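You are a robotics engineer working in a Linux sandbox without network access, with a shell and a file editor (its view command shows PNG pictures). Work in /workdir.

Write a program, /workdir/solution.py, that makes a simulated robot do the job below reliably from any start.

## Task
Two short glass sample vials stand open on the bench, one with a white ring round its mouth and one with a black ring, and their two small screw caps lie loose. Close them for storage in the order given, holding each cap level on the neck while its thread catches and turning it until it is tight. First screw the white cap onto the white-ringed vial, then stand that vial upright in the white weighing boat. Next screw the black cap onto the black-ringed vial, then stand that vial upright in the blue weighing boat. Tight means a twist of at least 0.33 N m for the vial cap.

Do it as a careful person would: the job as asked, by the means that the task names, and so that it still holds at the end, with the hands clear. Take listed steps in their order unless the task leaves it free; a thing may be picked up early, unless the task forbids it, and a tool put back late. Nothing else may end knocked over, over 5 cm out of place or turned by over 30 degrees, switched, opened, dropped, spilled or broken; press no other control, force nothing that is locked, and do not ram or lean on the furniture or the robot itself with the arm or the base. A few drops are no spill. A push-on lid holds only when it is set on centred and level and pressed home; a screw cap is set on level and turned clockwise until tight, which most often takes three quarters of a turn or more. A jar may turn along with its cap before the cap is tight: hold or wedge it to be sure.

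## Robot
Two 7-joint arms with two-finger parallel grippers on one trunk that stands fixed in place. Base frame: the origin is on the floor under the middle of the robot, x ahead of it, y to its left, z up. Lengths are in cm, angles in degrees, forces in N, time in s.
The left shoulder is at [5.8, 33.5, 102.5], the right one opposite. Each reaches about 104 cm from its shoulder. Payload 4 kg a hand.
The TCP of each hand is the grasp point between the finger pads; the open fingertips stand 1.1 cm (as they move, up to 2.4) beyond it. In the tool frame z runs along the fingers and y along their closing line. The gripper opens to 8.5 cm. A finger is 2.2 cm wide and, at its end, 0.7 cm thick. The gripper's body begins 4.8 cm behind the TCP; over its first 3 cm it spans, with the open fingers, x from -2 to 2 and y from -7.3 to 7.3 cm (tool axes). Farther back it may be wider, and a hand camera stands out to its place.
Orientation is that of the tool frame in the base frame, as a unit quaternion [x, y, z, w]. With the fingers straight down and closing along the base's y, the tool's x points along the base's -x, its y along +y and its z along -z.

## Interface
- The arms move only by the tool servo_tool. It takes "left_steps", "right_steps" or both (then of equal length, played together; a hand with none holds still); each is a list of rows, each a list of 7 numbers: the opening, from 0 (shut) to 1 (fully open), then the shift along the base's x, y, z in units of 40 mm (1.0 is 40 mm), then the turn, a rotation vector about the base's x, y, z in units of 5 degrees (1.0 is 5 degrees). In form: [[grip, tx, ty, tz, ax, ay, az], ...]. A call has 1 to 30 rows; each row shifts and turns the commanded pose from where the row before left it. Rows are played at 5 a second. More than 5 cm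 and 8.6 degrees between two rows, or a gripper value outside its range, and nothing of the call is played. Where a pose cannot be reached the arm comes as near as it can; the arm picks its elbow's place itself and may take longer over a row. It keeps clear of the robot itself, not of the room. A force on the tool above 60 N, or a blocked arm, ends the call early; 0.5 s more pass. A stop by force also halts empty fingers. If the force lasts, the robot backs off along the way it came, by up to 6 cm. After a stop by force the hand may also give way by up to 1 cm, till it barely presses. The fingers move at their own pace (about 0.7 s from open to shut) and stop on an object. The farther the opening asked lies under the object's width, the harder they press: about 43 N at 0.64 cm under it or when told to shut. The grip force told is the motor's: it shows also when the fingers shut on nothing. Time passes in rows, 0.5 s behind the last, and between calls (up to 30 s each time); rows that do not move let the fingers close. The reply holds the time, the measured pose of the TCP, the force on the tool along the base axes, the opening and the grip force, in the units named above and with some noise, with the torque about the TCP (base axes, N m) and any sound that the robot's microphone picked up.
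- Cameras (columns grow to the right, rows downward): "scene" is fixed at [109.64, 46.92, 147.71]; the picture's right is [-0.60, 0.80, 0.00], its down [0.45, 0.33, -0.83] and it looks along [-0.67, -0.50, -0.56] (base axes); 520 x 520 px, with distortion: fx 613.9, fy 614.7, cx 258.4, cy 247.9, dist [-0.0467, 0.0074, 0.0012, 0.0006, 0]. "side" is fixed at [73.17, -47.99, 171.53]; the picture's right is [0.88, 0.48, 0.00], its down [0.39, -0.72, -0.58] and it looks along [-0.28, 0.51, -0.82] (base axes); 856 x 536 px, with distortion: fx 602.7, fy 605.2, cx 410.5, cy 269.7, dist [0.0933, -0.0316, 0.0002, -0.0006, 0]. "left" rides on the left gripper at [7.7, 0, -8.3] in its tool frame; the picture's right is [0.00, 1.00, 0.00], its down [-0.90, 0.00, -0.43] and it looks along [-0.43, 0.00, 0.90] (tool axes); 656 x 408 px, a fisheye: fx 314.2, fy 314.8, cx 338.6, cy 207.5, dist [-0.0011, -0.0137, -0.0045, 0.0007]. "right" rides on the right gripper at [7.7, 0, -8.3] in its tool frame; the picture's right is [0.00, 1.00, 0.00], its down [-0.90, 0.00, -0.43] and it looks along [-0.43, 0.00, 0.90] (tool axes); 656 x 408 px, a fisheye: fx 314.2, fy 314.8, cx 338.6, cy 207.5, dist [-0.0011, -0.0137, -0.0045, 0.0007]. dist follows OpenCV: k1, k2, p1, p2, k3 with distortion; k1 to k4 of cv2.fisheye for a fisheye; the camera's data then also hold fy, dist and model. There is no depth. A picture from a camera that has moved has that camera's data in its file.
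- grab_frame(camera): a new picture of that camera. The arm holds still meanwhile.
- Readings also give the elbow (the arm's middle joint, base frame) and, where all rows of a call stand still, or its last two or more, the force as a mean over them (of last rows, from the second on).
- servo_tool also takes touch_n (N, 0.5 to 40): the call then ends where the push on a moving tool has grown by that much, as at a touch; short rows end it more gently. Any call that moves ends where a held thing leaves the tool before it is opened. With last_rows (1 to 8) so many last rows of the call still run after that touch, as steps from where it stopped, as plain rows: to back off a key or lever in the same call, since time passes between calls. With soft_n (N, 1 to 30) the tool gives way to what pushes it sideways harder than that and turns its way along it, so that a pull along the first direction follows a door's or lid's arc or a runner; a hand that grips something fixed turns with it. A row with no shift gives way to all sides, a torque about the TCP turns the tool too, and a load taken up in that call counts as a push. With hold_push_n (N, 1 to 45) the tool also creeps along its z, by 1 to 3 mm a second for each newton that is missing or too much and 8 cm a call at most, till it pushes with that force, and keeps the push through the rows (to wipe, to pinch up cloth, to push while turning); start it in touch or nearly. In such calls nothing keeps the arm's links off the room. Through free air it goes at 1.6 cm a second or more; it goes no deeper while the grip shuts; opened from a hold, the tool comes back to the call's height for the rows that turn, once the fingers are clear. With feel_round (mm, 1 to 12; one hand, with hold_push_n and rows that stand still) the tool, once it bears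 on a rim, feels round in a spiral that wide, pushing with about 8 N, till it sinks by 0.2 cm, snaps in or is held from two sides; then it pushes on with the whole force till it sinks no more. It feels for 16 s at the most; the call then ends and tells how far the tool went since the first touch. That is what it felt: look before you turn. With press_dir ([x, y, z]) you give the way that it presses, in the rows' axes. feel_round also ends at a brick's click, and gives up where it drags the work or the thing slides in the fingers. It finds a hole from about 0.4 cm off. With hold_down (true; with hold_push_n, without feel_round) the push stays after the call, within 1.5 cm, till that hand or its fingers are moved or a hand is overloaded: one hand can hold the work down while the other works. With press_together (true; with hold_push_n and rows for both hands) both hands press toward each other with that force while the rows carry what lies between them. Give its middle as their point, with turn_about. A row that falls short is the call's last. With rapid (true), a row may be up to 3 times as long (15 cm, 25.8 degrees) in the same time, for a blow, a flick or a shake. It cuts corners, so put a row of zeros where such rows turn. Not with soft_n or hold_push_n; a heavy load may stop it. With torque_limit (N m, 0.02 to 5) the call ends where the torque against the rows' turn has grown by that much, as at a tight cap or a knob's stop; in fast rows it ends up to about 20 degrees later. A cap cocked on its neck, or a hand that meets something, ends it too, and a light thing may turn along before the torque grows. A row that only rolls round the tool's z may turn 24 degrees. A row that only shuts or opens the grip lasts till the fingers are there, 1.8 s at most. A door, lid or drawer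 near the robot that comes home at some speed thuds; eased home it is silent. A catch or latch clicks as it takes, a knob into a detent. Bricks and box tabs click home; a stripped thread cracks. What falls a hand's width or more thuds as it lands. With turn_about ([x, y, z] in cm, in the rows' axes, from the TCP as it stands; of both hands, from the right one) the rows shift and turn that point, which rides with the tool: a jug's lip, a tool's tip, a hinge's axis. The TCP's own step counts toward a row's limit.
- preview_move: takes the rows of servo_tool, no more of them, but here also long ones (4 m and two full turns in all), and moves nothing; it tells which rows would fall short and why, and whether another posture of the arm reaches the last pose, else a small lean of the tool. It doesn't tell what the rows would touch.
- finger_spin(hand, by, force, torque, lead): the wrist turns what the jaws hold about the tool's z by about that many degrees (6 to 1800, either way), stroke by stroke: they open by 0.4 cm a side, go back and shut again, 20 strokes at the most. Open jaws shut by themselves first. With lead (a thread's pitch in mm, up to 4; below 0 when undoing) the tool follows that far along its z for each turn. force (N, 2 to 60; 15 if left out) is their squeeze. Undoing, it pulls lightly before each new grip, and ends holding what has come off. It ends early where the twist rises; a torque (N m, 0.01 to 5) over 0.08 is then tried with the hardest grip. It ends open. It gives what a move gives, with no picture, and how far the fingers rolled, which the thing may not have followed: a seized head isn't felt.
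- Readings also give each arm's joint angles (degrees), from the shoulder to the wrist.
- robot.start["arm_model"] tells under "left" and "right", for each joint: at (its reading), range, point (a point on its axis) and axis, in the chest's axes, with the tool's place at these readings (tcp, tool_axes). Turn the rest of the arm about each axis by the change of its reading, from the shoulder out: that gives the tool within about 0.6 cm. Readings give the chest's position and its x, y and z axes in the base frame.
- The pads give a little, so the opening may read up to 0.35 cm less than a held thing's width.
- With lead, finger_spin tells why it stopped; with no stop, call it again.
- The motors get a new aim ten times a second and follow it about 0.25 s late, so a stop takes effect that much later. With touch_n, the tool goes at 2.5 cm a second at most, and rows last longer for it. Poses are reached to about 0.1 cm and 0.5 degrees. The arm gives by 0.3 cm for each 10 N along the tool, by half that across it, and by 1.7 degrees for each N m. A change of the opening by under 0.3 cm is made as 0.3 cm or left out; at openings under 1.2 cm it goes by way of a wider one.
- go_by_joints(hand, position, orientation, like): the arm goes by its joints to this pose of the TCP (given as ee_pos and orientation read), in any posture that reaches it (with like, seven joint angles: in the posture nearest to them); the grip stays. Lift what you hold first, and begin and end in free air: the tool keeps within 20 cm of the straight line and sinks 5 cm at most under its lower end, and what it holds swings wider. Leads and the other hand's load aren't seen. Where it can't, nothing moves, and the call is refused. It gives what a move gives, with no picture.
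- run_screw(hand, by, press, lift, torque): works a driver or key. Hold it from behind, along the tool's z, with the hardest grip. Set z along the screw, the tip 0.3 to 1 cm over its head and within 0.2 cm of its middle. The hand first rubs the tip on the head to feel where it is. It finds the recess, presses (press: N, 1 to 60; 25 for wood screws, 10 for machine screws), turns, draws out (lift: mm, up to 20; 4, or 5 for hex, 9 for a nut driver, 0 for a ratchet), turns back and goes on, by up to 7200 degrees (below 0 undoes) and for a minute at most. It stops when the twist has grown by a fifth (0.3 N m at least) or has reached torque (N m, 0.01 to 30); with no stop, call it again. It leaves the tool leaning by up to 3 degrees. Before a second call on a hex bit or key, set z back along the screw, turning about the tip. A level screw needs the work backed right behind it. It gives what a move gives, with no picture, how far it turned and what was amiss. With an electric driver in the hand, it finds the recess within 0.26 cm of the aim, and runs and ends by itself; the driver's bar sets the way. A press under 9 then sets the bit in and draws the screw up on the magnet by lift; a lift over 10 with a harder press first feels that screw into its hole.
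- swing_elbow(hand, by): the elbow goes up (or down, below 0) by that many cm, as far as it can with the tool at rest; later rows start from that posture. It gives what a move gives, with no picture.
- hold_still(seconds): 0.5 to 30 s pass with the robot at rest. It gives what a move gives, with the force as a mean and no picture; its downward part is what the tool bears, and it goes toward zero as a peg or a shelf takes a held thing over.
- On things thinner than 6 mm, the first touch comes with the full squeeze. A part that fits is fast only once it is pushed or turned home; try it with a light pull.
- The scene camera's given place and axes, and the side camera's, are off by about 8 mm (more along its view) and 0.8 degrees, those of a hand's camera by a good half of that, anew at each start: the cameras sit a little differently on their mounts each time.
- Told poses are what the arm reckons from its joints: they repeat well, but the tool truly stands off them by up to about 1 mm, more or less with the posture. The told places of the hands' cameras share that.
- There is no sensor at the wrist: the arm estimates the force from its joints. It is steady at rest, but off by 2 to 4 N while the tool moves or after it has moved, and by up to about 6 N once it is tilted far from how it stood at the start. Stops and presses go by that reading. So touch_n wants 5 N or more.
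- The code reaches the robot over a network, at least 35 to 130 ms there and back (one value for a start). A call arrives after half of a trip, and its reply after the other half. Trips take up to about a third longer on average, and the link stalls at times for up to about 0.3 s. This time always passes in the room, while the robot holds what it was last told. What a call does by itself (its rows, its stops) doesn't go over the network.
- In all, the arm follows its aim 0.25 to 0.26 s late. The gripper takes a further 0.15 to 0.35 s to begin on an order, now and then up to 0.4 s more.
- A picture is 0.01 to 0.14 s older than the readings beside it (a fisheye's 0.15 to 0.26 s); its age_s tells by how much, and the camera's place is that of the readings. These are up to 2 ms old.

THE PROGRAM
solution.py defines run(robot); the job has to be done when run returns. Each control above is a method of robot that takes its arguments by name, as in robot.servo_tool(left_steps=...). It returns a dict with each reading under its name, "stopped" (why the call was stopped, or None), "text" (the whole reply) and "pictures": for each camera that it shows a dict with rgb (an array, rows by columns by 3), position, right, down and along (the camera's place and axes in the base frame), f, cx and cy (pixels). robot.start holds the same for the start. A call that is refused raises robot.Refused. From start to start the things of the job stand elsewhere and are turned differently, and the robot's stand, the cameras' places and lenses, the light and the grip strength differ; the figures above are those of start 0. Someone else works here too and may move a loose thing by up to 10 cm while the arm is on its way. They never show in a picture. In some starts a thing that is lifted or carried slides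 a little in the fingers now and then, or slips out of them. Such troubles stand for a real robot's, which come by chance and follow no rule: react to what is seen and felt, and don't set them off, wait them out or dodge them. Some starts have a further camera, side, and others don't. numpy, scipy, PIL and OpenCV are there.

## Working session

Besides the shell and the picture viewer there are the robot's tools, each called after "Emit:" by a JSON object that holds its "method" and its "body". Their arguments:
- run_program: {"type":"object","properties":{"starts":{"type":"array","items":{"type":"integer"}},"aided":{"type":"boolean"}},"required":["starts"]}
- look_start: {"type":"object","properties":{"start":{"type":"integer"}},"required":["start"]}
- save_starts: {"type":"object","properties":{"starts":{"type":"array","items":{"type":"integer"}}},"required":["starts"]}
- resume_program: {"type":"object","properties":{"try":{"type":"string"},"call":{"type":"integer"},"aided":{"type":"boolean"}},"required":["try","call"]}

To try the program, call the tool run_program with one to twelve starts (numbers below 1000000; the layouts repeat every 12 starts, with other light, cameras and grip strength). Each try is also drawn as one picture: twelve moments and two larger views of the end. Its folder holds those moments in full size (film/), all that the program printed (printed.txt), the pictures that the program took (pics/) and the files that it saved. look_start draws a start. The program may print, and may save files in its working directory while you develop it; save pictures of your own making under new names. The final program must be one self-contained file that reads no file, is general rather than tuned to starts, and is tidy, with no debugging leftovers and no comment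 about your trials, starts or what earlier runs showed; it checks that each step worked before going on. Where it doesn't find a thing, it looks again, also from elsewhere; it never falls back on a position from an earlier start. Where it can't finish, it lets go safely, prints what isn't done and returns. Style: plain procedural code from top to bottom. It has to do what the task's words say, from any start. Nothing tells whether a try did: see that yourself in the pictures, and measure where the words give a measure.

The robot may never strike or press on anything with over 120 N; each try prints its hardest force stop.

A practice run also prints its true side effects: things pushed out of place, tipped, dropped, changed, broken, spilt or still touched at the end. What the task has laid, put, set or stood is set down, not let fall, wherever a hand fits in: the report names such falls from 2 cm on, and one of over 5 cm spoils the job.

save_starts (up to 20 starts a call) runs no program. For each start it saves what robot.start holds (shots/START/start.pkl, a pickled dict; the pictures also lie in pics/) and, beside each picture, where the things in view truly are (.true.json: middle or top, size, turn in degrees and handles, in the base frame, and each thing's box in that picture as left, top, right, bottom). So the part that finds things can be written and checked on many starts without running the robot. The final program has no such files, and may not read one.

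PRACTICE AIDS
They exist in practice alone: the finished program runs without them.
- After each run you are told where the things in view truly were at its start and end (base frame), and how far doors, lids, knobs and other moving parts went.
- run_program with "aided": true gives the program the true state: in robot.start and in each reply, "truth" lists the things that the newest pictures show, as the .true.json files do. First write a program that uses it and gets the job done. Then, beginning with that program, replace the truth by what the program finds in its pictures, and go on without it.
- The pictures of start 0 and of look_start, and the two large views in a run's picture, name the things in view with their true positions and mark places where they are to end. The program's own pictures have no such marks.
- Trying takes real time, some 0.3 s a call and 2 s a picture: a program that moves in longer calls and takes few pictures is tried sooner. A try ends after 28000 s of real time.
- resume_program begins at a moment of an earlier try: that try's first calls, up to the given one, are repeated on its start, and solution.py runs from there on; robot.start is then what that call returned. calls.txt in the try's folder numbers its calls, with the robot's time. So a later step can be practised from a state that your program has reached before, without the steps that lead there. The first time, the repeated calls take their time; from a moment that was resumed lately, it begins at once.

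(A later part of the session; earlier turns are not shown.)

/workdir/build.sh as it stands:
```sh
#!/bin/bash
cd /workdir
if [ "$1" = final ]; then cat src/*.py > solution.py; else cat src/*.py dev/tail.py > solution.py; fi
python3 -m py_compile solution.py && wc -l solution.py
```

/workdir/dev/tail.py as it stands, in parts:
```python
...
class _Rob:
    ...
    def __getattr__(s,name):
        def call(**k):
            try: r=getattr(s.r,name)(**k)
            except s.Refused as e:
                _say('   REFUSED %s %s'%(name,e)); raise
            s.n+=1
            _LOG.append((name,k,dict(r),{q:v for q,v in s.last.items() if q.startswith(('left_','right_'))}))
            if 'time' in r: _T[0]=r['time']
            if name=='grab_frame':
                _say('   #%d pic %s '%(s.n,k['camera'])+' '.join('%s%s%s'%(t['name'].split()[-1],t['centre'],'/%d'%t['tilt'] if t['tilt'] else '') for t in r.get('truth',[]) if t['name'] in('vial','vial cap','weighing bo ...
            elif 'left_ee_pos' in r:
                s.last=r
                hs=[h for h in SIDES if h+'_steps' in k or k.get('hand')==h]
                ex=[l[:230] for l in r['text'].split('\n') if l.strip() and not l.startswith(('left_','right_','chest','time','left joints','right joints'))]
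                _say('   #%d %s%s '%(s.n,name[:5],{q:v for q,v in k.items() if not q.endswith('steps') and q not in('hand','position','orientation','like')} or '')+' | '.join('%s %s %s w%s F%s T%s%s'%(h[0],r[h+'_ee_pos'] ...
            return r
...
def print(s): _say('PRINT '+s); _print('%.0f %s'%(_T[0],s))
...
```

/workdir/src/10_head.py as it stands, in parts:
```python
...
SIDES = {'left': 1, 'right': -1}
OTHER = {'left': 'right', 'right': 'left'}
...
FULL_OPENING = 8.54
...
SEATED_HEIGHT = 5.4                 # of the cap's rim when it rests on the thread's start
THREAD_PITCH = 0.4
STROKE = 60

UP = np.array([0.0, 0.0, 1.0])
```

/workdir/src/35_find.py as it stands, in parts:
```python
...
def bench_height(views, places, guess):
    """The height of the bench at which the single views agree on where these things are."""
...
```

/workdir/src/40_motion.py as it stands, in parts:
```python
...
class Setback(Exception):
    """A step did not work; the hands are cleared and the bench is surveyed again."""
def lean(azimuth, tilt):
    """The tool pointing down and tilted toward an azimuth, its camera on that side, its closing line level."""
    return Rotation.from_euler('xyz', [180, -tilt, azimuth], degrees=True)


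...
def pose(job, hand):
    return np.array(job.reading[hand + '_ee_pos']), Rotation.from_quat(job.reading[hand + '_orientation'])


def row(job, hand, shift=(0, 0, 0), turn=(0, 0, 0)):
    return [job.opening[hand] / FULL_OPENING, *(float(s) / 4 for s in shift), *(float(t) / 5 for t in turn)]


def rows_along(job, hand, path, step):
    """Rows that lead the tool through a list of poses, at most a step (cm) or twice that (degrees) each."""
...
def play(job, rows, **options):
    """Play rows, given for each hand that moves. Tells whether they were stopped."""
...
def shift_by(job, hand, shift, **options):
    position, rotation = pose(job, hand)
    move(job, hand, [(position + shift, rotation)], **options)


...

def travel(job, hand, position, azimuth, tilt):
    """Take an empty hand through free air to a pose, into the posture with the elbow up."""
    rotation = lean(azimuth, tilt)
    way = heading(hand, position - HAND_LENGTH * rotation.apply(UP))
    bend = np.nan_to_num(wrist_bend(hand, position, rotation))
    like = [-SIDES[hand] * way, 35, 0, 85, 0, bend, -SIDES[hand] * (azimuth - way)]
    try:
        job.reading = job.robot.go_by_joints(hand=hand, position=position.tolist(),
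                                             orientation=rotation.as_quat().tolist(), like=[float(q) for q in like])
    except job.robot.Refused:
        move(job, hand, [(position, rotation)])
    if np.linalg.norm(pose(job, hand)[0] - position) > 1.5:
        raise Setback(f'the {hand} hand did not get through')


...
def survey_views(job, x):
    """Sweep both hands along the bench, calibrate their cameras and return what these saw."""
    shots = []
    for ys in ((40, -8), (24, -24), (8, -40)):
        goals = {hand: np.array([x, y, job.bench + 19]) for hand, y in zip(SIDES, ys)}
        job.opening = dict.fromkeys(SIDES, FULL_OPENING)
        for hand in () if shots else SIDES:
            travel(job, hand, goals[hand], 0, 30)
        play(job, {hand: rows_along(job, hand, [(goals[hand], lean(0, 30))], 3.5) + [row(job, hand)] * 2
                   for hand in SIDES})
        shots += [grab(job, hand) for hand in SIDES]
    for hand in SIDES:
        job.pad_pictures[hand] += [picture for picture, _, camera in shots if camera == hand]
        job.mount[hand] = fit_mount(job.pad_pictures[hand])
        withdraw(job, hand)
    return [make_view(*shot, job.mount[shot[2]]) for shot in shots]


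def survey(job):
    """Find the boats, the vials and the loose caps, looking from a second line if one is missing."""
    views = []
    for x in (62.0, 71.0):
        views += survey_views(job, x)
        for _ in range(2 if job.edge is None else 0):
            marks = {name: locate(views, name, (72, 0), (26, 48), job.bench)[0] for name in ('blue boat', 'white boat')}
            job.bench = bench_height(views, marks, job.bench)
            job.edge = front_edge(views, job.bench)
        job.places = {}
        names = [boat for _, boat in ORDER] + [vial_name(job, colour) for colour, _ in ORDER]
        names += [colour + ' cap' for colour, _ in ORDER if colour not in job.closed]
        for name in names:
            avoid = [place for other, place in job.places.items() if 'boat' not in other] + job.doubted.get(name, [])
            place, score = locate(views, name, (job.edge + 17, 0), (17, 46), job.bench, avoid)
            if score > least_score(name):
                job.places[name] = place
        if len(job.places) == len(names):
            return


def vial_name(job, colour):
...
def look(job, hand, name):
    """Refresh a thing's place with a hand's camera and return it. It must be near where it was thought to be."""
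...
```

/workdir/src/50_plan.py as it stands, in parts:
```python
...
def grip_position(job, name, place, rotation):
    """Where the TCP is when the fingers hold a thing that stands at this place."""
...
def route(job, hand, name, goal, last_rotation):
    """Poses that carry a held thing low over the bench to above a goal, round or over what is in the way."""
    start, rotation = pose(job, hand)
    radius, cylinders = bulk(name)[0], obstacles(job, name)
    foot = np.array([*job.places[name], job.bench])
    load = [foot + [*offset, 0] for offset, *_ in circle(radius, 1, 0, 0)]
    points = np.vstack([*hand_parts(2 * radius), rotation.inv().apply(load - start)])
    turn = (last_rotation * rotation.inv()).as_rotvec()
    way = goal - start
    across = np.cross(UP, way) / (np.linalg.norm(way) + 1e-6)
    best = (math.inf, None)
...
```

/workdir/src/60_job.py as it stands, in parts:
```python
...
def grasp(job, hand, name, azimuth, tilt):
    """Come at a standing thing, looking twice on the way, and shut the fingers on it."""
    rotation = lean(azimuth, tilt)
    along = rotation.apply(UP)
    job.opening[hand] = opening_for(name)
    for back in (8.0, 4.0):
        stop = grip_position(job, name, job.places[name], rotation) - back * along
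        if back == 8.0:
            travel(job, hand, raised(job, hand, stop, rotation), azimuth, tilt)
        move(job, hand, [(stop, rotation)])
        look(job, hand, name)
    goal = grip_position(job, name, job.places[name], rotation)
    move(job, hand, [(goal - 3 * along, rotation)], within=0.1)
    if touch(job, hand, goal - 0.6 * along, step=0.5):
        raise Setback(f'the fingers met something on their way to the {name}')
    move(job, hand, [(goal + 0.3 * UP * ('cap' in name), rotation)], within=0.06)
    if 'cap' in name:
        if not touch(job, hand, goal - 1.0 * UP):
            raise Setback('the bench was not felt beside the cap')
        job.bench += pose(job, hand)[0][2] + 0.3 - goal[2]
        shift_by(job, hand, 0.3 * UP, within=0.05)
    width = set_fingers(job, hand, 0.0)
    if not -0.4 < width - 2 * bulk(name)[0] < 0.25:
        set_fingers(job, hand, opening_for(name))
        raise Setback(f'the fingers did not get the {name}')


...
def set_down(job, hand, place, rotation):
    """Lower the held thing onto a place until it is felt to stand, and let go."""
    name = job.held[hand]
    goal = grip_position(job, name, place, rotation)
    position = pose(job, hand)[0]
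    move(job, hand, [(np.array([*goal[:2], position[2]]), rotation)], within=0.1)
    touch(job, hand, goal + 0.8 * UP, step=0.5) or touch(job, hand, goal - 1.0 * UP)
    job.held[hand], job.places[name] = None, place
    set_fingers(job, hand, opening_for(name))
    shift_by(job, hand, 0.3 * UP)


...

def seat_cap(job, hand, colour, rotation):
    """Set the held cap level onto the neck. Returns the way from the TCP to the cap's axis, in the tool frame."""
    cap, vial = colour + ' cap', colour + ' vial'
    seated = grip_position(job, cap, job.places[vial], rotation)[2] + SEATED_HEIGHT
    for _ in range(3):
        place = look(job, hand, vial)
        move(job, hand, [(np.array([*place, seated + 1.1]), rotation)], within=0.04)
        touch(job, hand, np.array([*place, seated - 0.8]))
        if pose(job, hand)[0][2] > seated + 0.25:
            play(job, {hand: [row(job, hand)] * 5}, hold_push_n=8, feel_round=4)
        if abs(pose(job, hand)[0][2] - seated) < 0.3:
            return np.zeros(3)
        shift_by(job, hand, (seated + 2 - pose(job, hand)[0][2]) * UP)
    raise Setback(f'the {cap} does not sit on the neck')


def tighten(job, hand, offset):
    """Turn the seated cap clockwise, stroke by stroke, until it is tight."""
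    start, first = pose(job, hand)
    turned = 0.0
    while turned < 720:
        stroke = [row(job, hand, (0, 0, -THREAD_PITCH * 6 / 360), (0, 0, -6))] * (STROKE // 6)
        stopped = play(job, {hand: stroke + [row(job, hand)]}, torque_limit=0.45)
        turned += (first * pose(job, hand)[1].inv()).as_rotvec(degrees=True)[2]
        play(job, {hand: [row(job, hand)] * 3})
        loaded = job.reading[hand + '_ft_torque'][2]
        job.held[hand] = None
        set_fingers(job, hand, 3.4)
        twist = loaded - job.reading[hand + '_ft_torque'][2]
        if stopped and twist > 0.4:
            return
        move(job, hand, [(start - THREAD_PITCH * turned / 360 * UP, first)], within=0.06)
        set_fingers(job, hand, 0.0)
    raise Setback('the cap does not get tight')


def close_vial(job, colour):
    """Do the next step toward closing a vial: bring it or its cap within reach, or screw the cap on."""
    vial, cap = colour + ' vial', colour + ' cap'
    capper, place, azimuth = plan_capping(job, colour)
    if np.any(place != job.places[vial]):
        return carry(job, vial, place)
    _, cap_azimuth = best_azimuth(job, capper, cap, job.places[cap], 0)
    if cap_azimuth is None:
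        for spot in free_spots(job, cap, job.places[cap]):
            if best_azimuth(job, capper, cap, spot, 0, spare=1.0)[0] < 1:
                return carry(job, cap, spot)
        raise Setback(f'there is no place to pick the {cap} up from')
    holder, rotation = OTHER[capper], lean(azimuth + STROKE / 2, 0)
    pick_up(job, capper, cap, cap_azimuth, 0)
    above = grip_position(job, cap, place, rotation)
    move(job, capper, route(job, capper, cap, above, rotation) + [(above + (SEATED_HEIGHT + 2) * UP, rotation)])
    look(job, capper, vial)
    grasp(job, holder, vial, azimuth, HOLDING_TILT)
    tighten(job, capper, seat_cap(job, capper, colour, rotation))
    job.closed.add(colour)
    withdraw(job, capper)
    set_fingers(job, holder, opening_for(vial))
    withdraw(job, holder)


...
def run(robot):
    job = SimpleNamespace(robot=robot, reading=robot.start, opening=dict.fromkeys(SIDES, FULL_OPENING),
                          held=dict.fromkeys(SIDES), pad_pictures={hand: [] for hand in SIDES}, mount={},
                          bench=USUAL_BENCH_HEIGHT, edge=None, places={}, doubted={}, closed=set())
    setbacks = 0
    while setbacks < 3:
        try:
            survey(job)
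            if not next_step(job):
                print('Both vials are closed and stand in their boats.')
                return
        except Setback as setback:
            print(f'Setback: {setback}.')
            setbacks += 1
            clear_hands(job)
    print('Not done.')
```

```bash
cd /workdir && python3 - <<'E'
import re
s=open('src/40_motion.py').read()
a=s.index('def row(job'); b=s.index('def travel(job')
s=s[:a]+'''def play(job, paths, step=2.5, rest=1, **options):
    """Lead hands through lists of poses, in rows of at most a step, then rest for some rows. True if stopped."""
    rows = {}
    for hand, path in paths.items():
        rows[hand] = []
        for (start, was), (goal, turned) in zip([job.aim[hand]] + path, path):
            shift, turn = goal - start, (turned * was.inv()).as_rotvec(degrees=True)
            count = max(1, math.ceil(np.linalg.norm(shift) / step), math.ceil(np.linalg.norm(turn) / 7))
            rows[hand] += [[*(shift / count / 4).tolist(), *(turn / count / 5).tolist()]] * count
    length = max(map(len, rows.values())) + rest
    rows = {hand: [[job.opening[hand] / FULL_OPENING, *motion] for motion in (motions + [[0] * 6] * length)[:length]]
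            for hand, motions in rows.items()}
    for first in range(0, length, 30):
        job.reading = job.robot.servo_tool(**{hand + '_steps': rows[hand][first:first + 30] for hand in rows},
                                           **options)
        if job.reading['stopped']:
            break
    for hand, path in paths.items():
        if job.reading['stopped']:
            job.aim[hand] = pose(job, hand)
        elif path:
            job.aim[hand] = path[-1]
        name = job.held[hand]
        if name and (job.reading[hand + '_width'] < 1.0 or 'left the' in str(job.reading['stopped'])):
            job.held[hand] = None
            raise Setback(f'the {name} slipped out of the fingers')
    return bool(job.reading['stopped'])


def move(job, hand, path, **options):
    """Lead a hand through a list of poses and check that it got to the last."""
    if play(job, {hand: path}, **options):
        raise Setback(f'the {hand} hand was stopped: {job.reading["stopped"]}')
    if np.linalg.norm(pose(job, hand)[0] - path[-1][0]) > 1.0:
        job.aim[hand] = pose(job, hand)
        raise Setback(f'the {hand} hand cannot reach its place')


def touch(job, hand, goal, step=0.15):
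    """Move slowly toward a position until something is felt. Tells whether it was."""
    start, rotation = job.aim[hand]
    felt = play(job, {hand: [(goal, rotation)]}, step=step, touch_n=6)
    if felt:
        way = goal - start
        job.aim[hand] = (start + way * (way @ (pose(job, hand)[0] - start)) / (way @ way), rotation)
    return felt


def set_fingers(job, hand, opening):
    job.opening[hand] = opening
    play(job, {hand: []}, rest=3)
    return job.reading[hand + '_width']


'''+s[b:]
s=s.replace('''like=[float(q) for q in like])
    except''','''like=[float(q) for q in like])
        job.aim[hand] = (position, rotation)
    except''')
s=s.replace('''    if np.linalg.norm(pose(job, hand)[0] - position) > 1.5:
        raise''','''    if np.linalg.norm(pose(job, hand)[0] - position) > 1.0:
        job.aim[hand] = pose(job, hand)
        raise''')
s=s.replace('''    position, rotation = pose(job, hand)
    if position[2] < job.bench''','''    position, rotation = job.aim[hand]
    if position[2] < job.bench''')
s=s.replace('''        play(job, {hand: rows_along(job, hand, [(goals[hand], lean(0, 30))], 3.5) + [row(job, hand)] * 2
                   for hand in SIDES})''','''        play(job, {hand: [(goals[hand], lean(0, 30))] for hand in SIDES}, step=3.5, rest=2)''')
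s=s.replace('''        if len(job.places) == len(names):
            return''','''        if len(job.places) == len(names):
            if not job.measured:
                job.bench, job.measured = bench_height(views, job.places, job.bench), True
            return''')
open('src/40_motion.py','w').write(s)
s=open('src/50_plan.py').read()
s=s.replace("start, rotation = pose(job, hand)","start, rotation = job.aim[hand]")
open('src/50_plan.py','w').write(s)
s=open('src/60_job.py').read()
a=s.index("    goal = grip_position(job, name, job.places[name], rotation)\n    move(job, hand, [(goal - 3"); b=s.index("    width = set_fingers(job, hand, 0.0)")
s=s[:a]+'''    goal = grip_position(job, name, job.places[name], rotation)
    move(job, hand, [(goal - 3 * along, rotation)], rest=0)
    if touch(job, hand, goal + 0.6 * UP if 'cap' in name else goal, step=0.5):
        raise Setback(f'the fingers met something on their way to the {name}')
    if 'cap' in name:
        if not touch(job, hand, goal - 1.0 * UP):
            raise Setback('the bench was not felt beside the cap')
        job.bench += pose(job, hand)[0][2] + 0.3 - goal[2]
        move(job, hand, [(grip_position(job, name, job.places[name], rotation), rotation)])
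        move(job, hand, [(grip_position(job, name, look(job, hand, name), rotation), rotation)])
'''+s[b:]
s=s.replace('''    position = pose(job, hand)[0]
    move(job, hand, [(np.array([*goal[:2], position[2]]), rotation)], within=0.1)''','''    move(job, hand, [(np.array([*goal[:2], job.aim[hand][0][2]]), rotation)])''')
s=s.replace('''    shift_by(job, hand, 0.3 * UP)
''','')
a=s.index('def seat_cap'); b=s.index('def close_vial')
s=s[:a]+'''def seat_cap(job, hand, colour, rotation):
    """Set the held cap level onto the neck."""
    cap, vial = colour + ' cap', colour + ' vial'
    seated = grip_position(job, cap, job.places[vial], rotation)[2] + SEATED_HEIGHT
    for _ in range(3):
        place = look(job, hand, vial)
        move(job, hand, [(np.array([*place, seated + 1.1]), rotation)])
        touch(job, hand, np.array([*place, seated - 0.8]))
        if pose(job, hand)[0][2] > seated + 0.25:
            play(job, {hand: []}, rest=5, hold_push_n=8, feel_round=4)
        if abs(pose(job, hand)[0][2] - seated) < 0.3:
            return
        move(job, hand, [(np.array([*job.aim[hand][0][:2], seated + 2]), rotation)])
    raise Setback(f'the {cap} does not sit on the neck')


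def tighten(job, hand):
    """Turn the seated cap clockwise in small steps, stroke by stroke, until the twist shows it to be tight."""
    start, first = job.aim[hand]
    torques = []
    for turned in range(TURN_STEP, 540, TURN_STEP):
        swung = (turned - TURN_STEP) % STROKE + TURN_STEP
        position = start - THREAD_PITCH * min(turned, 270) / 360 * UP
        move(job, hand, [(position, Rotation.from_euler('z', -swung, degrees=True) * first)], rest=2)
        torques.append(job.reading[hand + '_ft_torque'][2])
        twists = np.array(torques) - np.median(torques[:STROKE // TURN_STEP])
        tight = twists[-1] > 0.7 or np.sum(twists > 0.4) > 5
        if tight or swung == STROKE:
            job.held[hand] = None
            set_fingers(job, hand, 3.4)
            if tight:
                return
            move(job, hand, [(position, first)])
            set_fingers(job, hand, 0.0)
    raise Setback('the cap does not get tight')


'''+s[b:]
s=s.replace("    tighten(job, capper, seat_cap(job, capper, colour, rotation))","    seat_cap(job, capper, colour, rotation)\n    tighten(job, capper)")
s=s.replace("closed=set())","closed=set(), measured=False)\n    job.aim = {hand: pose(job, hand) for hand in SIDES}")
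s=s.replace("position, rotation = pose(job, hand)\n            for spot","position, rotation = job.aim[hand]\n            for spot")
open('src/60_job.py','w').write(s)
s=open('src/10_head.py').read()
s=s.replace("STROKE = 60\n","STROKE, TURN_STEP = 60, 6\n")
open('src/10_head.py','w').write(s)
s=open('dev/tail.py').read()
s=s.replace("+(' !! '+' / '.join(ex) if ex else ''))","+(' oT%s ff%s'%(r[OTHER[hs[0]]+'_ft_torque'][2],r[hs[0]+'_finger_force']) if len(hs)==1 else '')+(' !! '+' / '.join(ex) if ex else ''))")
open('dev/tail.py','w').write(s)
E
./build.sh
```

```text
816 solution.py
```

Emit:
{"method": "run_program", "body": {"starts": [12,13,14,15,16,17,18,19,20,21,22,23], "aided": true}}

```text
start 12: the program ran to its end; ended at 325 s after 199 calls; force stops 0; side effects: none; picture: runs/009_start12/film.png
truly, at the start (base frame, cm): vial middle [63.5, 26.4, 89.0], turned -28.0 degrees; weighing boat middle [76.6, 10.6, 87.0], turned -144.0 degrees; vial middle [56.7, -28.8, 89.0], turned -7.0 degrees; weighing boat middle [60.3, 2.4, 87.0], turned -30.0 degrees; vial cap middle [67.0, -18.0, 86.6], turned -90.0 degrees; vial cap middle [67.0, 18.0, 86.6], turned -90.0 degrees
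truly, at the end (base frame, cm): vial middle [75.8, 10.9, 89.4], turned -43.0 degrees; weighing boat middle [76.6, 10.6, 87.0], turned -144.0 degrees; vial middle [56.7, -28.8, 89.0], turned -7.0 degrees; weighing boat middle [60.3, 2.4, 87.0], turned -30.0 degrees; vial cap middle [67.0, -18.0, 86.6], turned -90.0 degrees; vial cap middle [85.0, 50.0, 95.3], turned -90.0 degrees; tall vial middle [85.0, 50.0, 90.8], turned -90.0 degrees; stirring rod middle [83.0, -30.0, 86.3], turned -88.0 degrees; vial cap middle [75.8, 10.9, 92.1], turned 75.0 degrees; teaspoon middle [84.0, 28.0, 86.7], turned -86.0 degrees
truly, parts that move: balance tare button slides from 0 (shut) to 2 (open) mm: -0 at the start, -0 to -0 on the way, -0 at the end; pellet press power button slides from 0 (shut) to 2 (open) mm: -0 at the start, -0 to -0 on the way, -0 at the end; pellet press release button slides from 0 (shut) to 2 (open) mm: -0 at the start, -0 to -0 on the way, -0 at the end; pellet press start button slides from 0 (shut) to 2 (open) mm: -0 at the start, -0 to -0 on the way, -0 at the end; pellet press guard door turns from 0 (shut) to 115 (open) degrees: 0 at the start, 0 to 0 on the way, 0 at the end; mixer cup slides from 0 (shut) to 3 (open) mm: -0 at the start, -0 to -0 on the way, -0 at the end; balance right door slides from 0 (shut) to 150 (open) mm: 0 at the start, 0 to 0 on the way, 0 at the end
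246 Setback: the white closed has been moved.
281 Setback: the white closed has been moved.
316 Setback: the white closed has been moved.
325 Not done.

start 13: the program ran to its end; ended at 602 s after 382 calls; force stops 0; side effects: none; picture: runs/009_start13/film.png
truly, at the start (base frame, cm): vial middle [64.8, 25.2, 89.0], turned -164.0 degrees; weighing boat middle [85.1, 6.7, 87.0], turned 97.0 degrees; vial middle [73.0, 18.7, 89.0], turned 123.0 degrees; weighing boat middle [86.8, 19.4, 87.0], turned 163.0 degrees
truly, at the end (base frame, cm): vial middle [85.3, 6.4, 89.4], turned 169.0 degrees; weighing boat middle [85.1, 6.7, 87.0], turned 97.0 degrees; vial middle [87.2, 19.5, 89.4], turned 112.0 degrees; weighing boat middle [86.8, 19.4, 87.0], turned 163.0 degrees
truly, parts that move: pellet press power button slides from 0 (shut) to 2 (open) mm: -0 at the start, -0 to -0 on the way, -0 at the end; mixer cup slides from 0 (shut) to 3 (open) mm: -0 at the start, -0 to -0 on the way, -0 at the end; balance tare button slides from 0 (shut) to 2 (open) mm: -0 at the start, -0 to -0 on the way, -0 at the end; pellet press release button slides from 0 (shut) to 2 (open) mm: -0 at the start, -0 to -0 on the way, -0 at the end; pellet press guard door turns from 0 (shut) to 115 (open) degrees: 0 at the start, 0 to 0 on the way, 0 at the end; pellet press start button slides from 0 (shut) to 2 (open) mm: -0 at the start, -0 to -0 on the way, -0 at the end; pellet press ram slides from 0 (shut) to 10 (open) mm: -0 at the start, -0 to -0 on the way, -0 at the end
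602 Both vials are closed and stand in their boats.

start 14: the program ran to its end; ended at 687 s after 410 calls; force stops 0; side effects: none; picture: runs/009_start14/film.png
truly, at the start (base frame, cm): vial middle [79.4, 0.1, 89.0], turned 163.0 degrees; weighing boat middle [79.3, -9.0, 87.0], turned -34.0 degrees; vial middle [68.5, 2.0, 89.0], turned 127.0 degrees; weighing boat middle [77.9, -25.6, 87.0], turned 142.0 degrees; vial cap middle [72.0, 18.0, 86.6], turned -90.0 degrees; vial cap middle [72.0, -18.0, 86.6], turned -90.0 degrees
truly, at the end (base frame, cm): vial middle [79.0, -9.1, 89.4], turned 153.0 degrees; weighing boat middle [79.3, -9.0, 87.0], turned -33.0 degrees; vial middle [78.1, -25.6, 89.4], turned 81.0 degrees; weighing boat middle [77.9, -25.6, 87.0], turned 142.0 degrees; vial cap middle [78.1, -25.6, 92.1], turned -56.0 degrees; vial cap middle [90.0, 50.0, 95.3], turned -90.0 degrees
truly, parts that move: balance tare button slides from 0 (shut) to 2 (open) mm: -0 at the start, -0 to -0 on the way, -0 at the end; pellet press power button slides from 0 (shut) to 2 (open) mm: -0 at the start, -0 to -0 on the way, -0 at the end; pellet press release button slides from 0 (shut) to 2 (open) mm: -0 at the start, -0 to -0 on the way, -0 at the end; pellet press start button slides from 0 (shut) to 2 (open) mm: -0 at the start, -0 to -0 on the way, -0 at the end; pellet press guard door turns from 0 (shut) to 115 (open) degrees: 0 at the start, 0 to 0 on the way, 0 at the end; mixer cup slides from 0 (shut) to 3 (open) mm: -0 at the start, -0 to -0 on the way, -0 at the end; balance right door slides from 0 (shut) to 150 (open) mm: 0 at the start, 0 to 0 on the way, 0 at the end
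687 Both vials are closed and stand in their boats.

start 15: the program ran to its end; ended at 551 s after 322 calls; force stops 0; side effects: none; picture: runs/009_start15/film.png
truly, at the start (base frame, cm): vial middle [73.5, -0.5, 89.0], turned 101.0 degrees; weighing boat middle [83.7, -4.4, 87.0], turned 164.0 degrees; vial middle [63.3, -21.7, 89.0], turned -59.0 degrees; weighing boat middle [76.0, -14.6, 87.0], turned -176.0 degrees; vial cap middle [72.0, -23.0, 86.6], turned -90.0 degrees
truly, at the end (base frame, cm): vial middle [83.7, -4.3, 89.4], turned 90.0 degrees; weighing boat middle [83.6, -4.4, 87.0], turned 165.0 degrees; vial middle [63.3, -21.7, 89.0], turned -59.0 degrees; weighing boat middle [76.0, -14.6, 87.0], turned -176.0 degrees; vial cap middle [63.3, -21.7, 92.0], turned -172.0 degrees; vial cap middle [90.0, 45.0, 95.3], turned -90.0 degrees; tall vial middle [90.0, 45.0, 90.8], turned -90.0 degrees
truly, parts that move: pellet press power button slides from 0 (shut) to 2 (open) mm: -0 at the start, -0 to -0 on the way, -0 at the end; balance tare button slides from 0 (shut) to 2 (open) mm: -0 at the start, -0 to -0 on the way, -0 at the end; pellet press release button slides from 0 (shut) to 2 (open) mm: -0 at the start, -0 to -0 on the way, -0 at the end; mixer cup slides from 0 (shut) to 3 (open) mm: -0 at the start, -0 to -0 on the way, -0 at the end; pellet press start button slides from 0 (shut) to 2 (open) mm: -0 at the start, -0 to -0 on the way, -0 at the end; pellet press guard door turns from 0 (shut) to 115 (open) degrees: 0 at the start, 0 to 0 on the way, 0 at the end; balance right door slides from 0 (shut) to 150 (open) mm: 0 at the start, 0 to 0 on the way, 0 at the end; pellet press ram slides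 from 0 (shut) to 10 (open) mm: -0 at the start, -0 to -0 on the way, -0 at the end
436 Setback: the right hand cannot reach its place.
493 Setback: the black cap cannot be found.
542 Setback: the black cap cannot be found.
551 Not done.

start 16: the program ran to its end; ended at 386 s after 233 calls; force stops 0; side effects: none; picture: runs/009_start16/film.png
truly, at the start (base frame, cm): vial middle [83.8, -2.0, 89.0], turned -50.0 degrees; weighing boat middle [62.8, 21.5, 87.0], turned 25.0 degrees; vial middle [61.0, 10.7, 89.0], turned 64.0 degrees; weighing boat middle [74.8, 3.9, 87.0], turned -66.0 degrees; vial cap middle [72.0, -18.0, 86.6], turned -90.0 degrees; vial cap middle [72.0, 18.0, 86.6], turned -90.0 degrees
truly, at the end (base frame, cm): vial middle [65.0, -6.0, 89.0], turned -50.0 degrees; weighing boat middle [70.1, 24.5, 87.0], turned 24.0 degrees; vial middle [61.0, 10.7, 89.0], turned 64.0 degrees; weighing boat middle [74.8, 3.9, 87.0], turned -66.0 degrees; vial cap middle [72.0, -18.0, 86.6], turned -90.0 degrees; vial cap middle [65.0, -6.0, 91.7], turned -70.0 degrees; vial cap middle [90.0, 50.0, 95.3], turned -90.0 degrees
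truly, parts that move: balance tare button slides from 0 (shut) to 2 (open) mm: -0 at the start, -0 to -0 on the way, -0 at the end; pellet press power button slides from 0 (shut) to 2 (open) mm: -0 at the start, -0 to -0 on the way, -0 at the end; pellet press release button slides from 0 (shut) to 2 (open) mm: -0 at the start, -0 to -0 on the way, -0 at the end; pellet press start button slides from 0 (shut) to 2 (open) mm: -0 at the start, -0 to -0 on the way, -0 at the end; pellet press guard door turns from 0 (shut) to 115 (open) degrees: 0 at the start, 0 to 0 on the way, 0 at the end; mixer cup slides from 0 (shut) to 3 (open) mm: -0 at the start, -0 to -0 on the way, -0 at the end; stirrer plate heat dial turns from 270 (shut) to 0 (open) degrees: 270 at the start, 270 to 270 on the way, 270 at the end
306 Setback: the white closed is not where it was seen.
342 Setback: the white closed has been moved.
378 Setback: the white closed has been moved.
385 Not done.

start 17: the program ran to its end; ended at 199 s after 109 calls; force stops 0; side effects: none; picture: runs/009_start17/film.png
truly, at the start (base frame, cm): vial middle [63.9, 8.0, 89.0], turned 126.0 degrees; weighing boat middle [57.0, 9.7, 87.0], turned -94.0 degrees; vial middle [56.0, -2.4, 89.0], turned 121.0 degrees; weighing boat middle [69.0, -6.0, 87.0], turned 116.0 degrees; vial cap middle [67.0, -18.0, 86.6], turned -90.0 degrees; vial cap middle [67.0, 18.0, 86.6], turned -90.0 degrees
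truly, at the end (base frame, cm): vial middle [68.3, 24.0, 89.0], turned 140.0 degrees; weighing boat middle [57.0, 9.7, 87.0], turned -94.0 degrees; vial middle [56.0, -2.4, 89.0], turned 121.0 degrees; weighing boat middle [69.0, -6.0, 87.0], turned 116.0 degrees; vial cap middle [68.3, 24.0, 92.0], turned -62.0 degrees; vial cap middle [67.0, -18.0, 86.6], turned -90.0 degrees; stirring rod middle [83.0, -30.0, 86.3], turned -88.0 degrees; teaspoon middle [84.0, 28.0, 86.7], turned -86.0 degrees
truly, parts that move: balance tare button slides from 0 (shut) to 2 (open) mm: -0 at the start, -0 to -0 on the way, -0 at the end; pellet press power button slides from 0 (shut) to 2 (open) mm: -0 at the start, -0 to -0 on the way, -0 at the end; pellet press release button slides from 0 (shut) to 2 (open) mm: -0 at the start, -0 to -0 on the way, -0 at the end; pellet press start button slides from 0 (shut) to 2 (open) mm: -0 at the start, -0 to -0 on the way, -0 at the end; pellet press guard door turns from 0 (shut) to 115 (open) degrees: 0 at the start, 0 to 0 on the way, 0 at the end; mixer cup slides from 0 (shut) to 3 (open) mm: -0 at the start, -0 to -0 on the way, -0 at the end; balance right door slides from 0 (shut) to 150 (open) mm: 0 at the start, 0 to 0 on the way, 0 at the end
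107 Setback: the white vial is not where it was seen.
152 Setback: the white vial has been moved.
190 Setback: the white vial has been moved.
199 Not done.

start 18: the program ran to its end; ended at 156 s after 83 calls; force stops 0; side effects: none; picture: runs/009_start18/film.png
truly, at the start (base frame, cm): vial middle [76.8, 9.5, 89.0], turned -50.0 degrees; weighing boat middle [74.0, -1.6, 87.0], turned 129.0 degrees; vial middle [59.7, -14.9, 89.0], turned -53.0 degrees; weighing boat middle [62.4, -6.7, 87.0], turned -115.0 degrees; vial cap middle [72.0, -23.0, 86.6], turned -90.0 degrees
truly, at the end (base frame, cm): vial middle [76.8, 9.5, 89.0], turned -50.0 degrees; weighing boat middle [74.0, -1.6, 87.0], turned 129.0 degrees; vial middle [59.7, -14.9, 89.0], turned -53.0 degrees; weighing boat middle [62.4, -6.7, 87.0], turned -115.0 degrees; vial cap middle [72.0, -23.0, 86.6], turned -90.0 degrees; vial cap middle [90.0, 45.0, 95.3], turned -90.0 degrees; vial cap middle [72.0, 13.0, 86.6], turned -90.0 degrees; tall vial middle [90.0, 45.0, 90.8], turned -90.0 degrees
truly, parts that move: pellet press power button slides from 0 (shut) to 2 (open) mm: -0 at the start, -0 to -0 on the way, -0 at the end; balance tare button slides from 0 (shut) to 2 (open) mm: -0 at the start, -0 to -0 on the way, -0 at the end; pellet press release button slides from 0 (shut) to 2 (open) mm: -0 at the start, -0 to -0 on the way, -0 at the end; mixer cup slides from 0 (shut) to 3 (open) mm: -0 at the start, -0 to -0 on the way, -0 at the end; pellet press start button slides from 0 (shut) to 2 (open) mm: -0 at the start, -0 to -0 on the way, -0 at the end; pellet press guard door turns from 0 (shut) to 115 (open) degrees: 0 at the start, 0 to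 0 on the way, 0 at the end; balance right door slides from 0 (shut) to 150 (open) mm: 0 at the start, 0 to 0 on the way, 0 at the end; pellet press ram slides from 0 (shut) to 10 (open) mm: -0 at the start, -0 to -0 on the way, -0 at the end
44 Setback: the white vial is not where it was seen.
94 Setback: the white vial cannot be found.
146 Setback: the white vial cannot be found.
156 Not done.

start 19: the program ran to its end; ended at 604 s after 369 calls; force stops 0; side effects: none; picture: runs/009_start19/film.png
truly, at the start (base frame, cm): vial middle [80.5, 17.1, 89.0], turned 14.0 degrees; weighing boat middle [77.7, -3.0, 87.0], turned -137.0 degrees; vial middle [65.1, -7.3, 89.0], turned 165.0 degrees; weighing boat middle [79.7, -17.2, 87.0], turned -130.0 degrees; vial cap middle [72.0, -23.0, 86.6], turned -90.0 degrees
truly, at the end (base frame, cm): vial middle [77.8, -3.0, 89.4], turned -1.0 degrees; weighing boat middle [77.7, -3.0, 87.0], turned -137.0 degrees; vial middle [79.9, -17.2, 89.4], turned 152.0 degrees; weighing boat middle [79.7, -17.3, 87.0], turned -130.0 degrees; vial cap middle [90.0, 45.0, 95.3], turned -90.0 degrees; vial cap middle [79.9, -17.2, 92.1], turned -26.0 degrees; tall vial middle [90.0, 45.0, 90.8], turned -90.0 degrees
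truly, parts that move: pellet press power button slides from 0 (shut) to 2 (open) mm: -0 at the start, -0 to -0 on the way, -0 at the end; balance tare button slides from 0 (shut) to 2 (open) mm: -0 at the start, -0 to -0 on the way, -0 at the end; pellet press release button slides from 0 (shut) to 2 (open) mm: -0 at the start, -0 to -0 on the way, -0 at the end; mixer cup slides from 0 (shut) to 3 (open) mm: -0 at the start, -0 to -0 on the way, -0 at the end; pellet press start button slides from 0 (shut) to 2 (open) mm: -0 at the start, -0 to -0 on the way, -0 at the end; pellet press guard door turns from 0 (shut) to 115 (open) degrees: 0 at the start, 0 to 0 on the way, 0 at the end; balance right door slides from 0 (shut) to 150 (open) mm: 0 at the start, 0 to 0 on the way, 0 at the end; balance sliding lid slides from 0 (shut) to 150 (open) mm: 0 at the start, 0 to 0 on the way, 0 at the end
604 Both vials are closed and stand in their boats.

start 20: the program ran to its end; ended at 255 s after 129 calls; force stops 0; side effects: none; picture: runs/009_start20/film.png
truly, at the start (base frame, cm): vial middle [69.5, 22.2, 89.0], turned 3.0 degrees; weighing boat middle [63.7, 6.8, 87.0], turned 128.0 degrees; vial middle [67.9, -28.4, 89.0], turned 150.0 degrees; weighing boat middle [67.9, -8.2, 87.0], turned 74.0 degrees
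truly, at the end (base frame, cm): vial middle [60.2, -2.1, 89.0], turned -20.0 degrees; weighing boat middle [63.7, 6.8, 87.0], turned 128.0 degrees; vial middle [67.9, -28.4, 89.0], turned 150.0 degrees; weighing boat middle [67.9, -8.2, 87.0], turned 74.0 degrees; vial cap middle [67.0, -18.0, 86.6], turned -90.0 degrees; vial cap middle [85.0, 50.0, 95.3], turned -90.0 degrees; tall vial middle [85.0, 50.0, 90.8], turned -90.0 degrees; stirring rod middle [83.0, -30.0, 86.3], turned -88.0 degrees; teaspoon middle [84.0, 28.0, 86.7], turned -86.0 degrees; vial cap middle [60.2, -2.1, 92.0], turned -162.0 degrees
truly, parts that move: balance tare button slides from 0 (shut) to 2 (open) mm: -0 at the start, -0 to -0 on the way, -0 at the end; pellet press power button slides from 0 (shut) to 2 (open) mm: -0 at the start, -0 to -0 on the way, -0 at the end; pellet press release button slides from 0 (shut) to 2 (open) mm: -0 at the start, -0 to -0 on the way, -0 at the end; pellet press start button slides from 0 (shut) to 2 (open) mm: -0 at the start, -0 to -0 on the way, -0 at the end; pellet press guard door turns from 0 (shut) to 115 (open) degrees: 0 at the start, 0 to 0 on the way, 0 at the end; mixer cup slides from 0 (shut) to 3 (open) mm: -0 at the start, -0 to -0 on the way, -0 at the end; balance right door slides from 0 (shut) to 150 (open) mm: 0 at the start, 0 to 0 on the way, 0 at the end
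111 Setback: the left hand cannot reach its place.
217 Setback: the white cap is not where it was seen.
246 Setback: no hand can get at the white cap.
255 Not done.

start 21: the program ran to its end; ended at 506 s after 294 calls; force stops 0; side effects: vial in1 tipped; picture: runs/009_start21/film.png
truly, at the start (base frame, cm): vial middle [74.1, 2.1, 89.0], turned -60.0 degrees; weighing boat middle [84.6, 5.8, 87.0], turned 153.0 degrees; vial middle [79.3, -15.4, 89.0], turned -122.0 degrees; weighing boat middle [62.9, -5.1, 87.0], turned -179.0 degrees; vial cap middle [72.0, 23.0, 86.6], turned -90.0 degrees; vial cap middle [72.0, -13.0, 86.6], turned -90.0 degrees
truly, at the end (base frame, cm): vial middle [79.5, 7.6, 87.3], turned -108.0 degrees; weighing boat middle [85.6, 4.9, 87.0], turned 157.0 degrees; vial middle [79.3, -15.4, 89.0], turned -122.0 degrees; weighing boat middle [62.9, -5.1, 87.0], turned -179.0 degrees; vial cap middle [72.0, -13.0, 86.6], turned -90.0 degrees; vial cap middle [90.0, 55.0, 95.3], turned -90.0 degrees
truly, parts that move: balance tare button slides from 0 (shut) to 2 (open) mm: -0 at the start, -0 to -0 on the way, -0 at the end; pellet press power button slides from 0 (shut) to 2 (open) mm: -0 at the start, -0 to -0 on the way, -0 at the end; pellet press release button slides from 0 (shut) to 2 (open) mm: -0 at the start, -0 to -0 on the way, -0 at the end; pellet press start button slides from 0 (shut) to 2 (open) mm: -0 at the start, -0 to -0 on the way, -0 at the end; mixer cup slides from 0 (shut) to 3 (open) mm: -0 at the start, -0 to -0 on the way, -0 at the end; pellet press guard door turns from 0 (shut) to 115 (open) degrees: 0 at the start, 0 to 0 on the way, 0 at the end; balance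 left door slides from 0 (shut) to 150 (open) mm: 0 at the start, 0 to 0 on the way, 0 at the end; pellet press ram slides from 0 (shut) to 10 (open) mm: -0 at the start, -0 to -0 on the way, -0 at the end
390 Setback: the white boat is not where it was seen.
447 Setback: the white boat cannot be found.
497 Setback: the white boat cannot be found.
506 Not done.

start 22: the program ran to its end; ended at 562 s after 309 calls; force stops 0; side effects: none; picture: runs/009_start22/film.png
truly, at the start (base frame, cm): vial middle [55.7, 28.0, 89.0], turned 134.0 degrees; weighing boat middle [70.6, 7.6, 87.0], turned 96.0 degrees; vial middle [65.9, -23.8, 89.0], turned -84.0 degrees; weighing boat middle [73.5, -1.8, 87.0], turned -179.0 degrees
truly, at the end (base frame, cm): vial middle [70.8, 7.6, 89.4], turned 107.0 degrees; weighing boat middle [70.6, 7.6, 87.0], turned 96.0 degrees; vial middle [65.7, -23.7, 89.0], turned -79.0 degrees; weighing boat middle [73.5, -1.8, 87.0], turned -179.0 degrees; vial cap middle [60.1, 22.1, 86.6], turned 79.0 degrees; stirring rod middle [83.0, -30.0, 86.3], turned -88.0 degrees; vial cap middle [70.8, 7.6, 92.1], turned 67.0 degrees; teaspoon middle [84.0, 28.0, 86.7], turned -86.0 degrees
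truly, parts that move: balance tare button slides from 0 (shut) to 2 (open) mm: -0 at the start, -0 to -0 on the way, -0 at the end; pellet press power button slides from 0 (shut) to 2 (open) mm: -0 at the start, -0 to -0 on the way, -0 at the end; pellet press release button slides from 0 (shut) to 2 (open) mm: -0 at the start, -0 to -0 on the way, -0 at the end; pellet press start button slides from 0 (shut) to 2 (open) mm: -0 at the start, -0 to -0 on the way, -0 at the end; pellet press guard door turns from 0 (shut) to 115 (open) degrees: 0 at the start, 0 to 0 on the way, 0 at the end; mixer cup slides from 0 (shut) to 3 (open) mm: -0 at the start, -0 to -0 on the way, -0 at the end; balance right door slides from 0 (shut) to 150 (open) mm: 0 at the start, 0 to 0 on the way, 0 at the end; pellet press ram slides from 0 (shut) to 10 (open) mm: -0 at the start, -0 to -0 on the way, -0 at the end
298 Setback: the black vial is not where it was seen.
429 Setback: the black vial has been moved.
535 Setback: the black vial has been moved.
562 Not done.

start 23: the program ran to its end; ended at 537 s after 322 calls; force stops 0; side effects: none; picture: runs/009_start23/film.png
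truly, at the start (base frame, cm): vial middle [65.5, 37.3, 89.0], turned -88.0 degrees; weighing boat middle [76.4, 6.4, 87.0], turned -163.0 degrees; vial middle [63.5, -18.0, 89.0], turned 100.0 degrees; weighing boat middle [80.7, 16.4, 87.0], turned 96.0 degrees
truly, at the end (base frame, cm): vial middle [75.4, 6.7, 89.4], turned -118.0 degrees; weighing boat middle [76.3, 6.4, 87.0], turned -163.0 degrees; vial middle [80.9, 16.6, 89.4], turned 119.0 degrees; weighing boat middle [80.7, 16.4, 87.0], turned 96.0 degrees; vial cap middle [80.9, 16.6, 92.1], turned -9.0 degrees; vial cap middle [90.0, 55.0, 95.3], turned -90.0 degrees
truly, parts that move: balance tare button slides from 0 (shut) to 2 (open) mm: -0 at the start, -0 to -0 on the way, -0 at the end; pellet press power button slides from 0 (shut) to 2 (open) mm: -0 at the start, -0 to -0 on the way, -0 at the end; pellet press release button slides from 0 (shut) to 2 (open) mm: -0 at the start, -0 to -0 on the way, -0 at the end; pellet press start button slides from 0 (shut) to 2 (open) mm: -0 at the start, -0 to -0 on the way, -0 at the end; mixer cup slides from 0 (shut) to 3 (open) mm: -0 at the start, -0 to -0 on the way, -0 at the end; pellet press guard door turns from 0 (shut) to 115 (open) degrees: 0 at the start, 0 to 0 on the way, 0 at the end; balance right door slides from 0 (shut) to 150 (open) mm: 0 at the start, 0 to 0 on the way, 0 at the end; top bench unit drawer slides from 0 (shut) to 475 (open) mm: 0 at the start, 0 to 0 on the way, 0 at the end
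537 Both vials are closed and stand in their boats.
```

```bash
cd /workdir && cat > tr.py <<'E'
import sys,re,glob
# tr.py run start t0 t1 [flags: j=joints, p=all pics]
f=glob.glob(f'/workdir/runs/{int(sys.argv[1]):03d}_start{sys.argv[2]}/trace.txt')[0]; t0,t1=map(float,sys.argv[3:5]); fl=sys.argv[5] if len(sys.argv)>5 else ''
last=None
for l in open(f):
    try: t=float(l[:6])
    except: print(l.rstrip()); continue
    if not t0<=t<=t1: continue
    l=l.rstrip()
    if ' pic ' in l:
        b=l.split(' pic ')[1].split(' ',1); items=set(b[1].split()) if len(b)>1 else set()
        new=items-(last or set()); last=(last or set())|items
        if not new and 'p' not in fl: continue
        l=l.split(' pic ')[0]+' pic '+b[0]+' '+' '.join(sorted(new))
    if ',4.000)' in l or '> look' in l or '> withdraw' in l: continue
    if 's' in fl and re.search(r'#\d+ (servo|go_by)',l) and '!!' not in l: continue
    if 'j' not in fl: l=re.sub(r' J\[[^\]]*\]','',l)
    l=re.sub(r' \[\d+\.\ds\]','',l); l=re.sub(r' ff[\d.]+','',l); l=re.sub(r',\(\d+\.\d+,0\),\(17,46\)','',l)
    l=l.replace("the force on the tool changed by as much as was asked; the commanded pose now lies on the row's line, as far along as the tool got",'touch').replace('; the commanded pose is now the measured one','')
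    print(re.sub(' +',' ',l)[:260])
E
python3 tr.py 9 15 405 437 j; echo; python3 tr.py 9 20 95 112 j
```

```text
 419.3 #243 servo{'hold_push_n': 8, 'feel_round': 4} r [63.15,-21.72,93.98] R(-13,0) w2.39 F[0.0,1.8,7.2] T-0.14 J[15,42,9,65,-6,73,-20] oT-0.08 !! the right tool went since the first touch: [-0.01, -0.03, 0.0]
 419.3 > tighten(right)
 420.5 #244 servo r [63.16,-21.72,93.97] R(-20,0) w2.39 F[0.8,0.3,6.8] T0.0 J[16,42,10,65,-7,73,-26] oT-0.16
 421.7 #245 servo r [63.15,-21.72,93.96] R(-26,0) w2.39 F[1.8,2.0,6.7] T0.03 J[17,42,12,65,-8,73,-31] oT-0.18
 422.9 #246 servo r [63.15,-21.72,93.96] R(-32,0) w2.39 F[0.4,1.3,8.0] T0.06 J[17,42,13,66,-9,73,-37] oT-0.17
 424.0 #247 servo r [63.17,-21.7,93.95] R(-37,0) w2.39 F[0.0,2.9,6.2] T0.18 J[18,42,14,65,-10,74,-42] oT-0.15
 425.2 #248 servo r [63.17,-21.7,93.95] R(-44,0) w2.39 F[1.6,1.5,6.0] T0.04 J[19,42,16,65,-11,74,-47] oT-0.18
 426.4 #249 servo r [63.17,-21.7,93.94] R(-50,0) w2.39 F[-0.1,0.9,9.0] T0.01 J[20,42,17,65,-12,74,-53] oT-0.17
 427.5 #250 servo r [63.18,-21.69,93.93] R(-56,0) w2.39 F[0.2,1.8,6.7] T-0.03 J[20,42,19,65,-13,74,-58] oT-0.16
 428.7 #251 servo r [63.19,-21.7,93.93] R(-62,0) w2.39 F[0.3,2.2,8.9] T0.02 J[21,42,20,66,-14,74,-64] oT-0.17
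 429.9 #252 servo r [63.19,-21.71,93.93] R(-68,0) w2.39 F[0.8,2.2,7.8] T0.05 J[22,42,21,66,-15,74,-69] oT-0.15
 431.1 #253 servo r [63.19,-21.7,93.92] R(-74,0) w2.39 F[1.2,1.8,7.6] T0.08 J[22,42,23,66,-16,74,-74] oT-0.14
 433.0 #254 servo r [63.2,-21.7,93.9] R(-73,0) w3.4 F[1.4,-0.3,0.4] T0.04 J[22,43,23,66,-16,74,-74] oT-0.11
 435.6 #255 servo r [63.1,-21.91,93.33] R(-14,0) w3.4 F[1.1,0.0,0.8] T-0.04 J[15,42,8,66,-6,73,-21] oT-0.11
 435.6 PRINT Setback: the right hand cannot reach its place.
 435.6 > clear_hands()

 95.0 #40 servo l [69.29,22.05,93.9] R(51,1) w2.45 F[2.2,1.9,7.2] T0.15 J[14,51,13,46,-10,83,-55] oT-0.35
 96.2 #41 servo l [69.28,22.06,93.89] R(45,0) w2.45 F[1.7,1.4,6.9] T0.06 J[14,51,12,46,-10,83,-50] oT-0.45
 97.4 #42 servo l [69.29,22.04,93.89] R(39,0) w2.45 F[0.2,2.6,7.8] T0.14 J[14,52,11,46,-8,83,-45] oT-0.42
 98.6 #43 servo l [69.26,22.05,93.88] R(33,1) w2.45 F[1.9,2.8,7.5] T0.12 J[13,51,10,46,-7,82,-39] oT-0.51
 99.8 #44 servo l [69.29,22.04,93.87] R(27,0) w2.45 F[-0.4,3.1,7.6] T0.15 J[13,52,9,46,-6,83,-34] oT-0.5
 101.0 #45 servo l [69.3,22.1,93.88] R(21,0) w2.45 F[1.3,2.2,8.5] T0.24 J[12,51,7,46,-6,82,-28] oT-0.42
 102.2 #46 servo l [69.3,22.08,93.88] R(15,1) w2.45 F[1.1,1.0,9.1] T0.11 J[12,51,6,46,-4,82,-22] oT-0.48
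 103.4 #47 servo l [69.32,22.09,93.87] R(9,0) w2.45 F[0.4,3.6,7.8] T0.12 J[12,52,5,46,-4,83,-17] oT-0.5
 104.7 #48 servo l [69.3,22.09,93.86] R(3,0) w2.45 F[0.7,3.1,8.8] T0.06 J[11,51,4,46,-3,82,-11] oT-0.53
 105.9 #49 servo l [69.3,22.08,93.86] R(-3,1) w2.45 F[1.6,2.2,8.6] T0.21 J[11,51,3,46,-2,82,-6] oT-0.31
 108.3 #50 servo l [69.33,22.19,93.86] R(-3,1) w3.43 F[-0.9,-1.4,-0.1] T0.05 J[11,51,3,46,-2,82,-6] oT-0.37
 110.9 #51 servo l [69.1,21.75,93.14] R(56,0) w3.43 F[-0.3,-1.8,-1.3] T0.14 J[15,52,14,48,-11,82,-61] oT-0.39
 110.9 PRINT Setback: the left hand cannot reach its place.
 110.9 > clear_hands()
```

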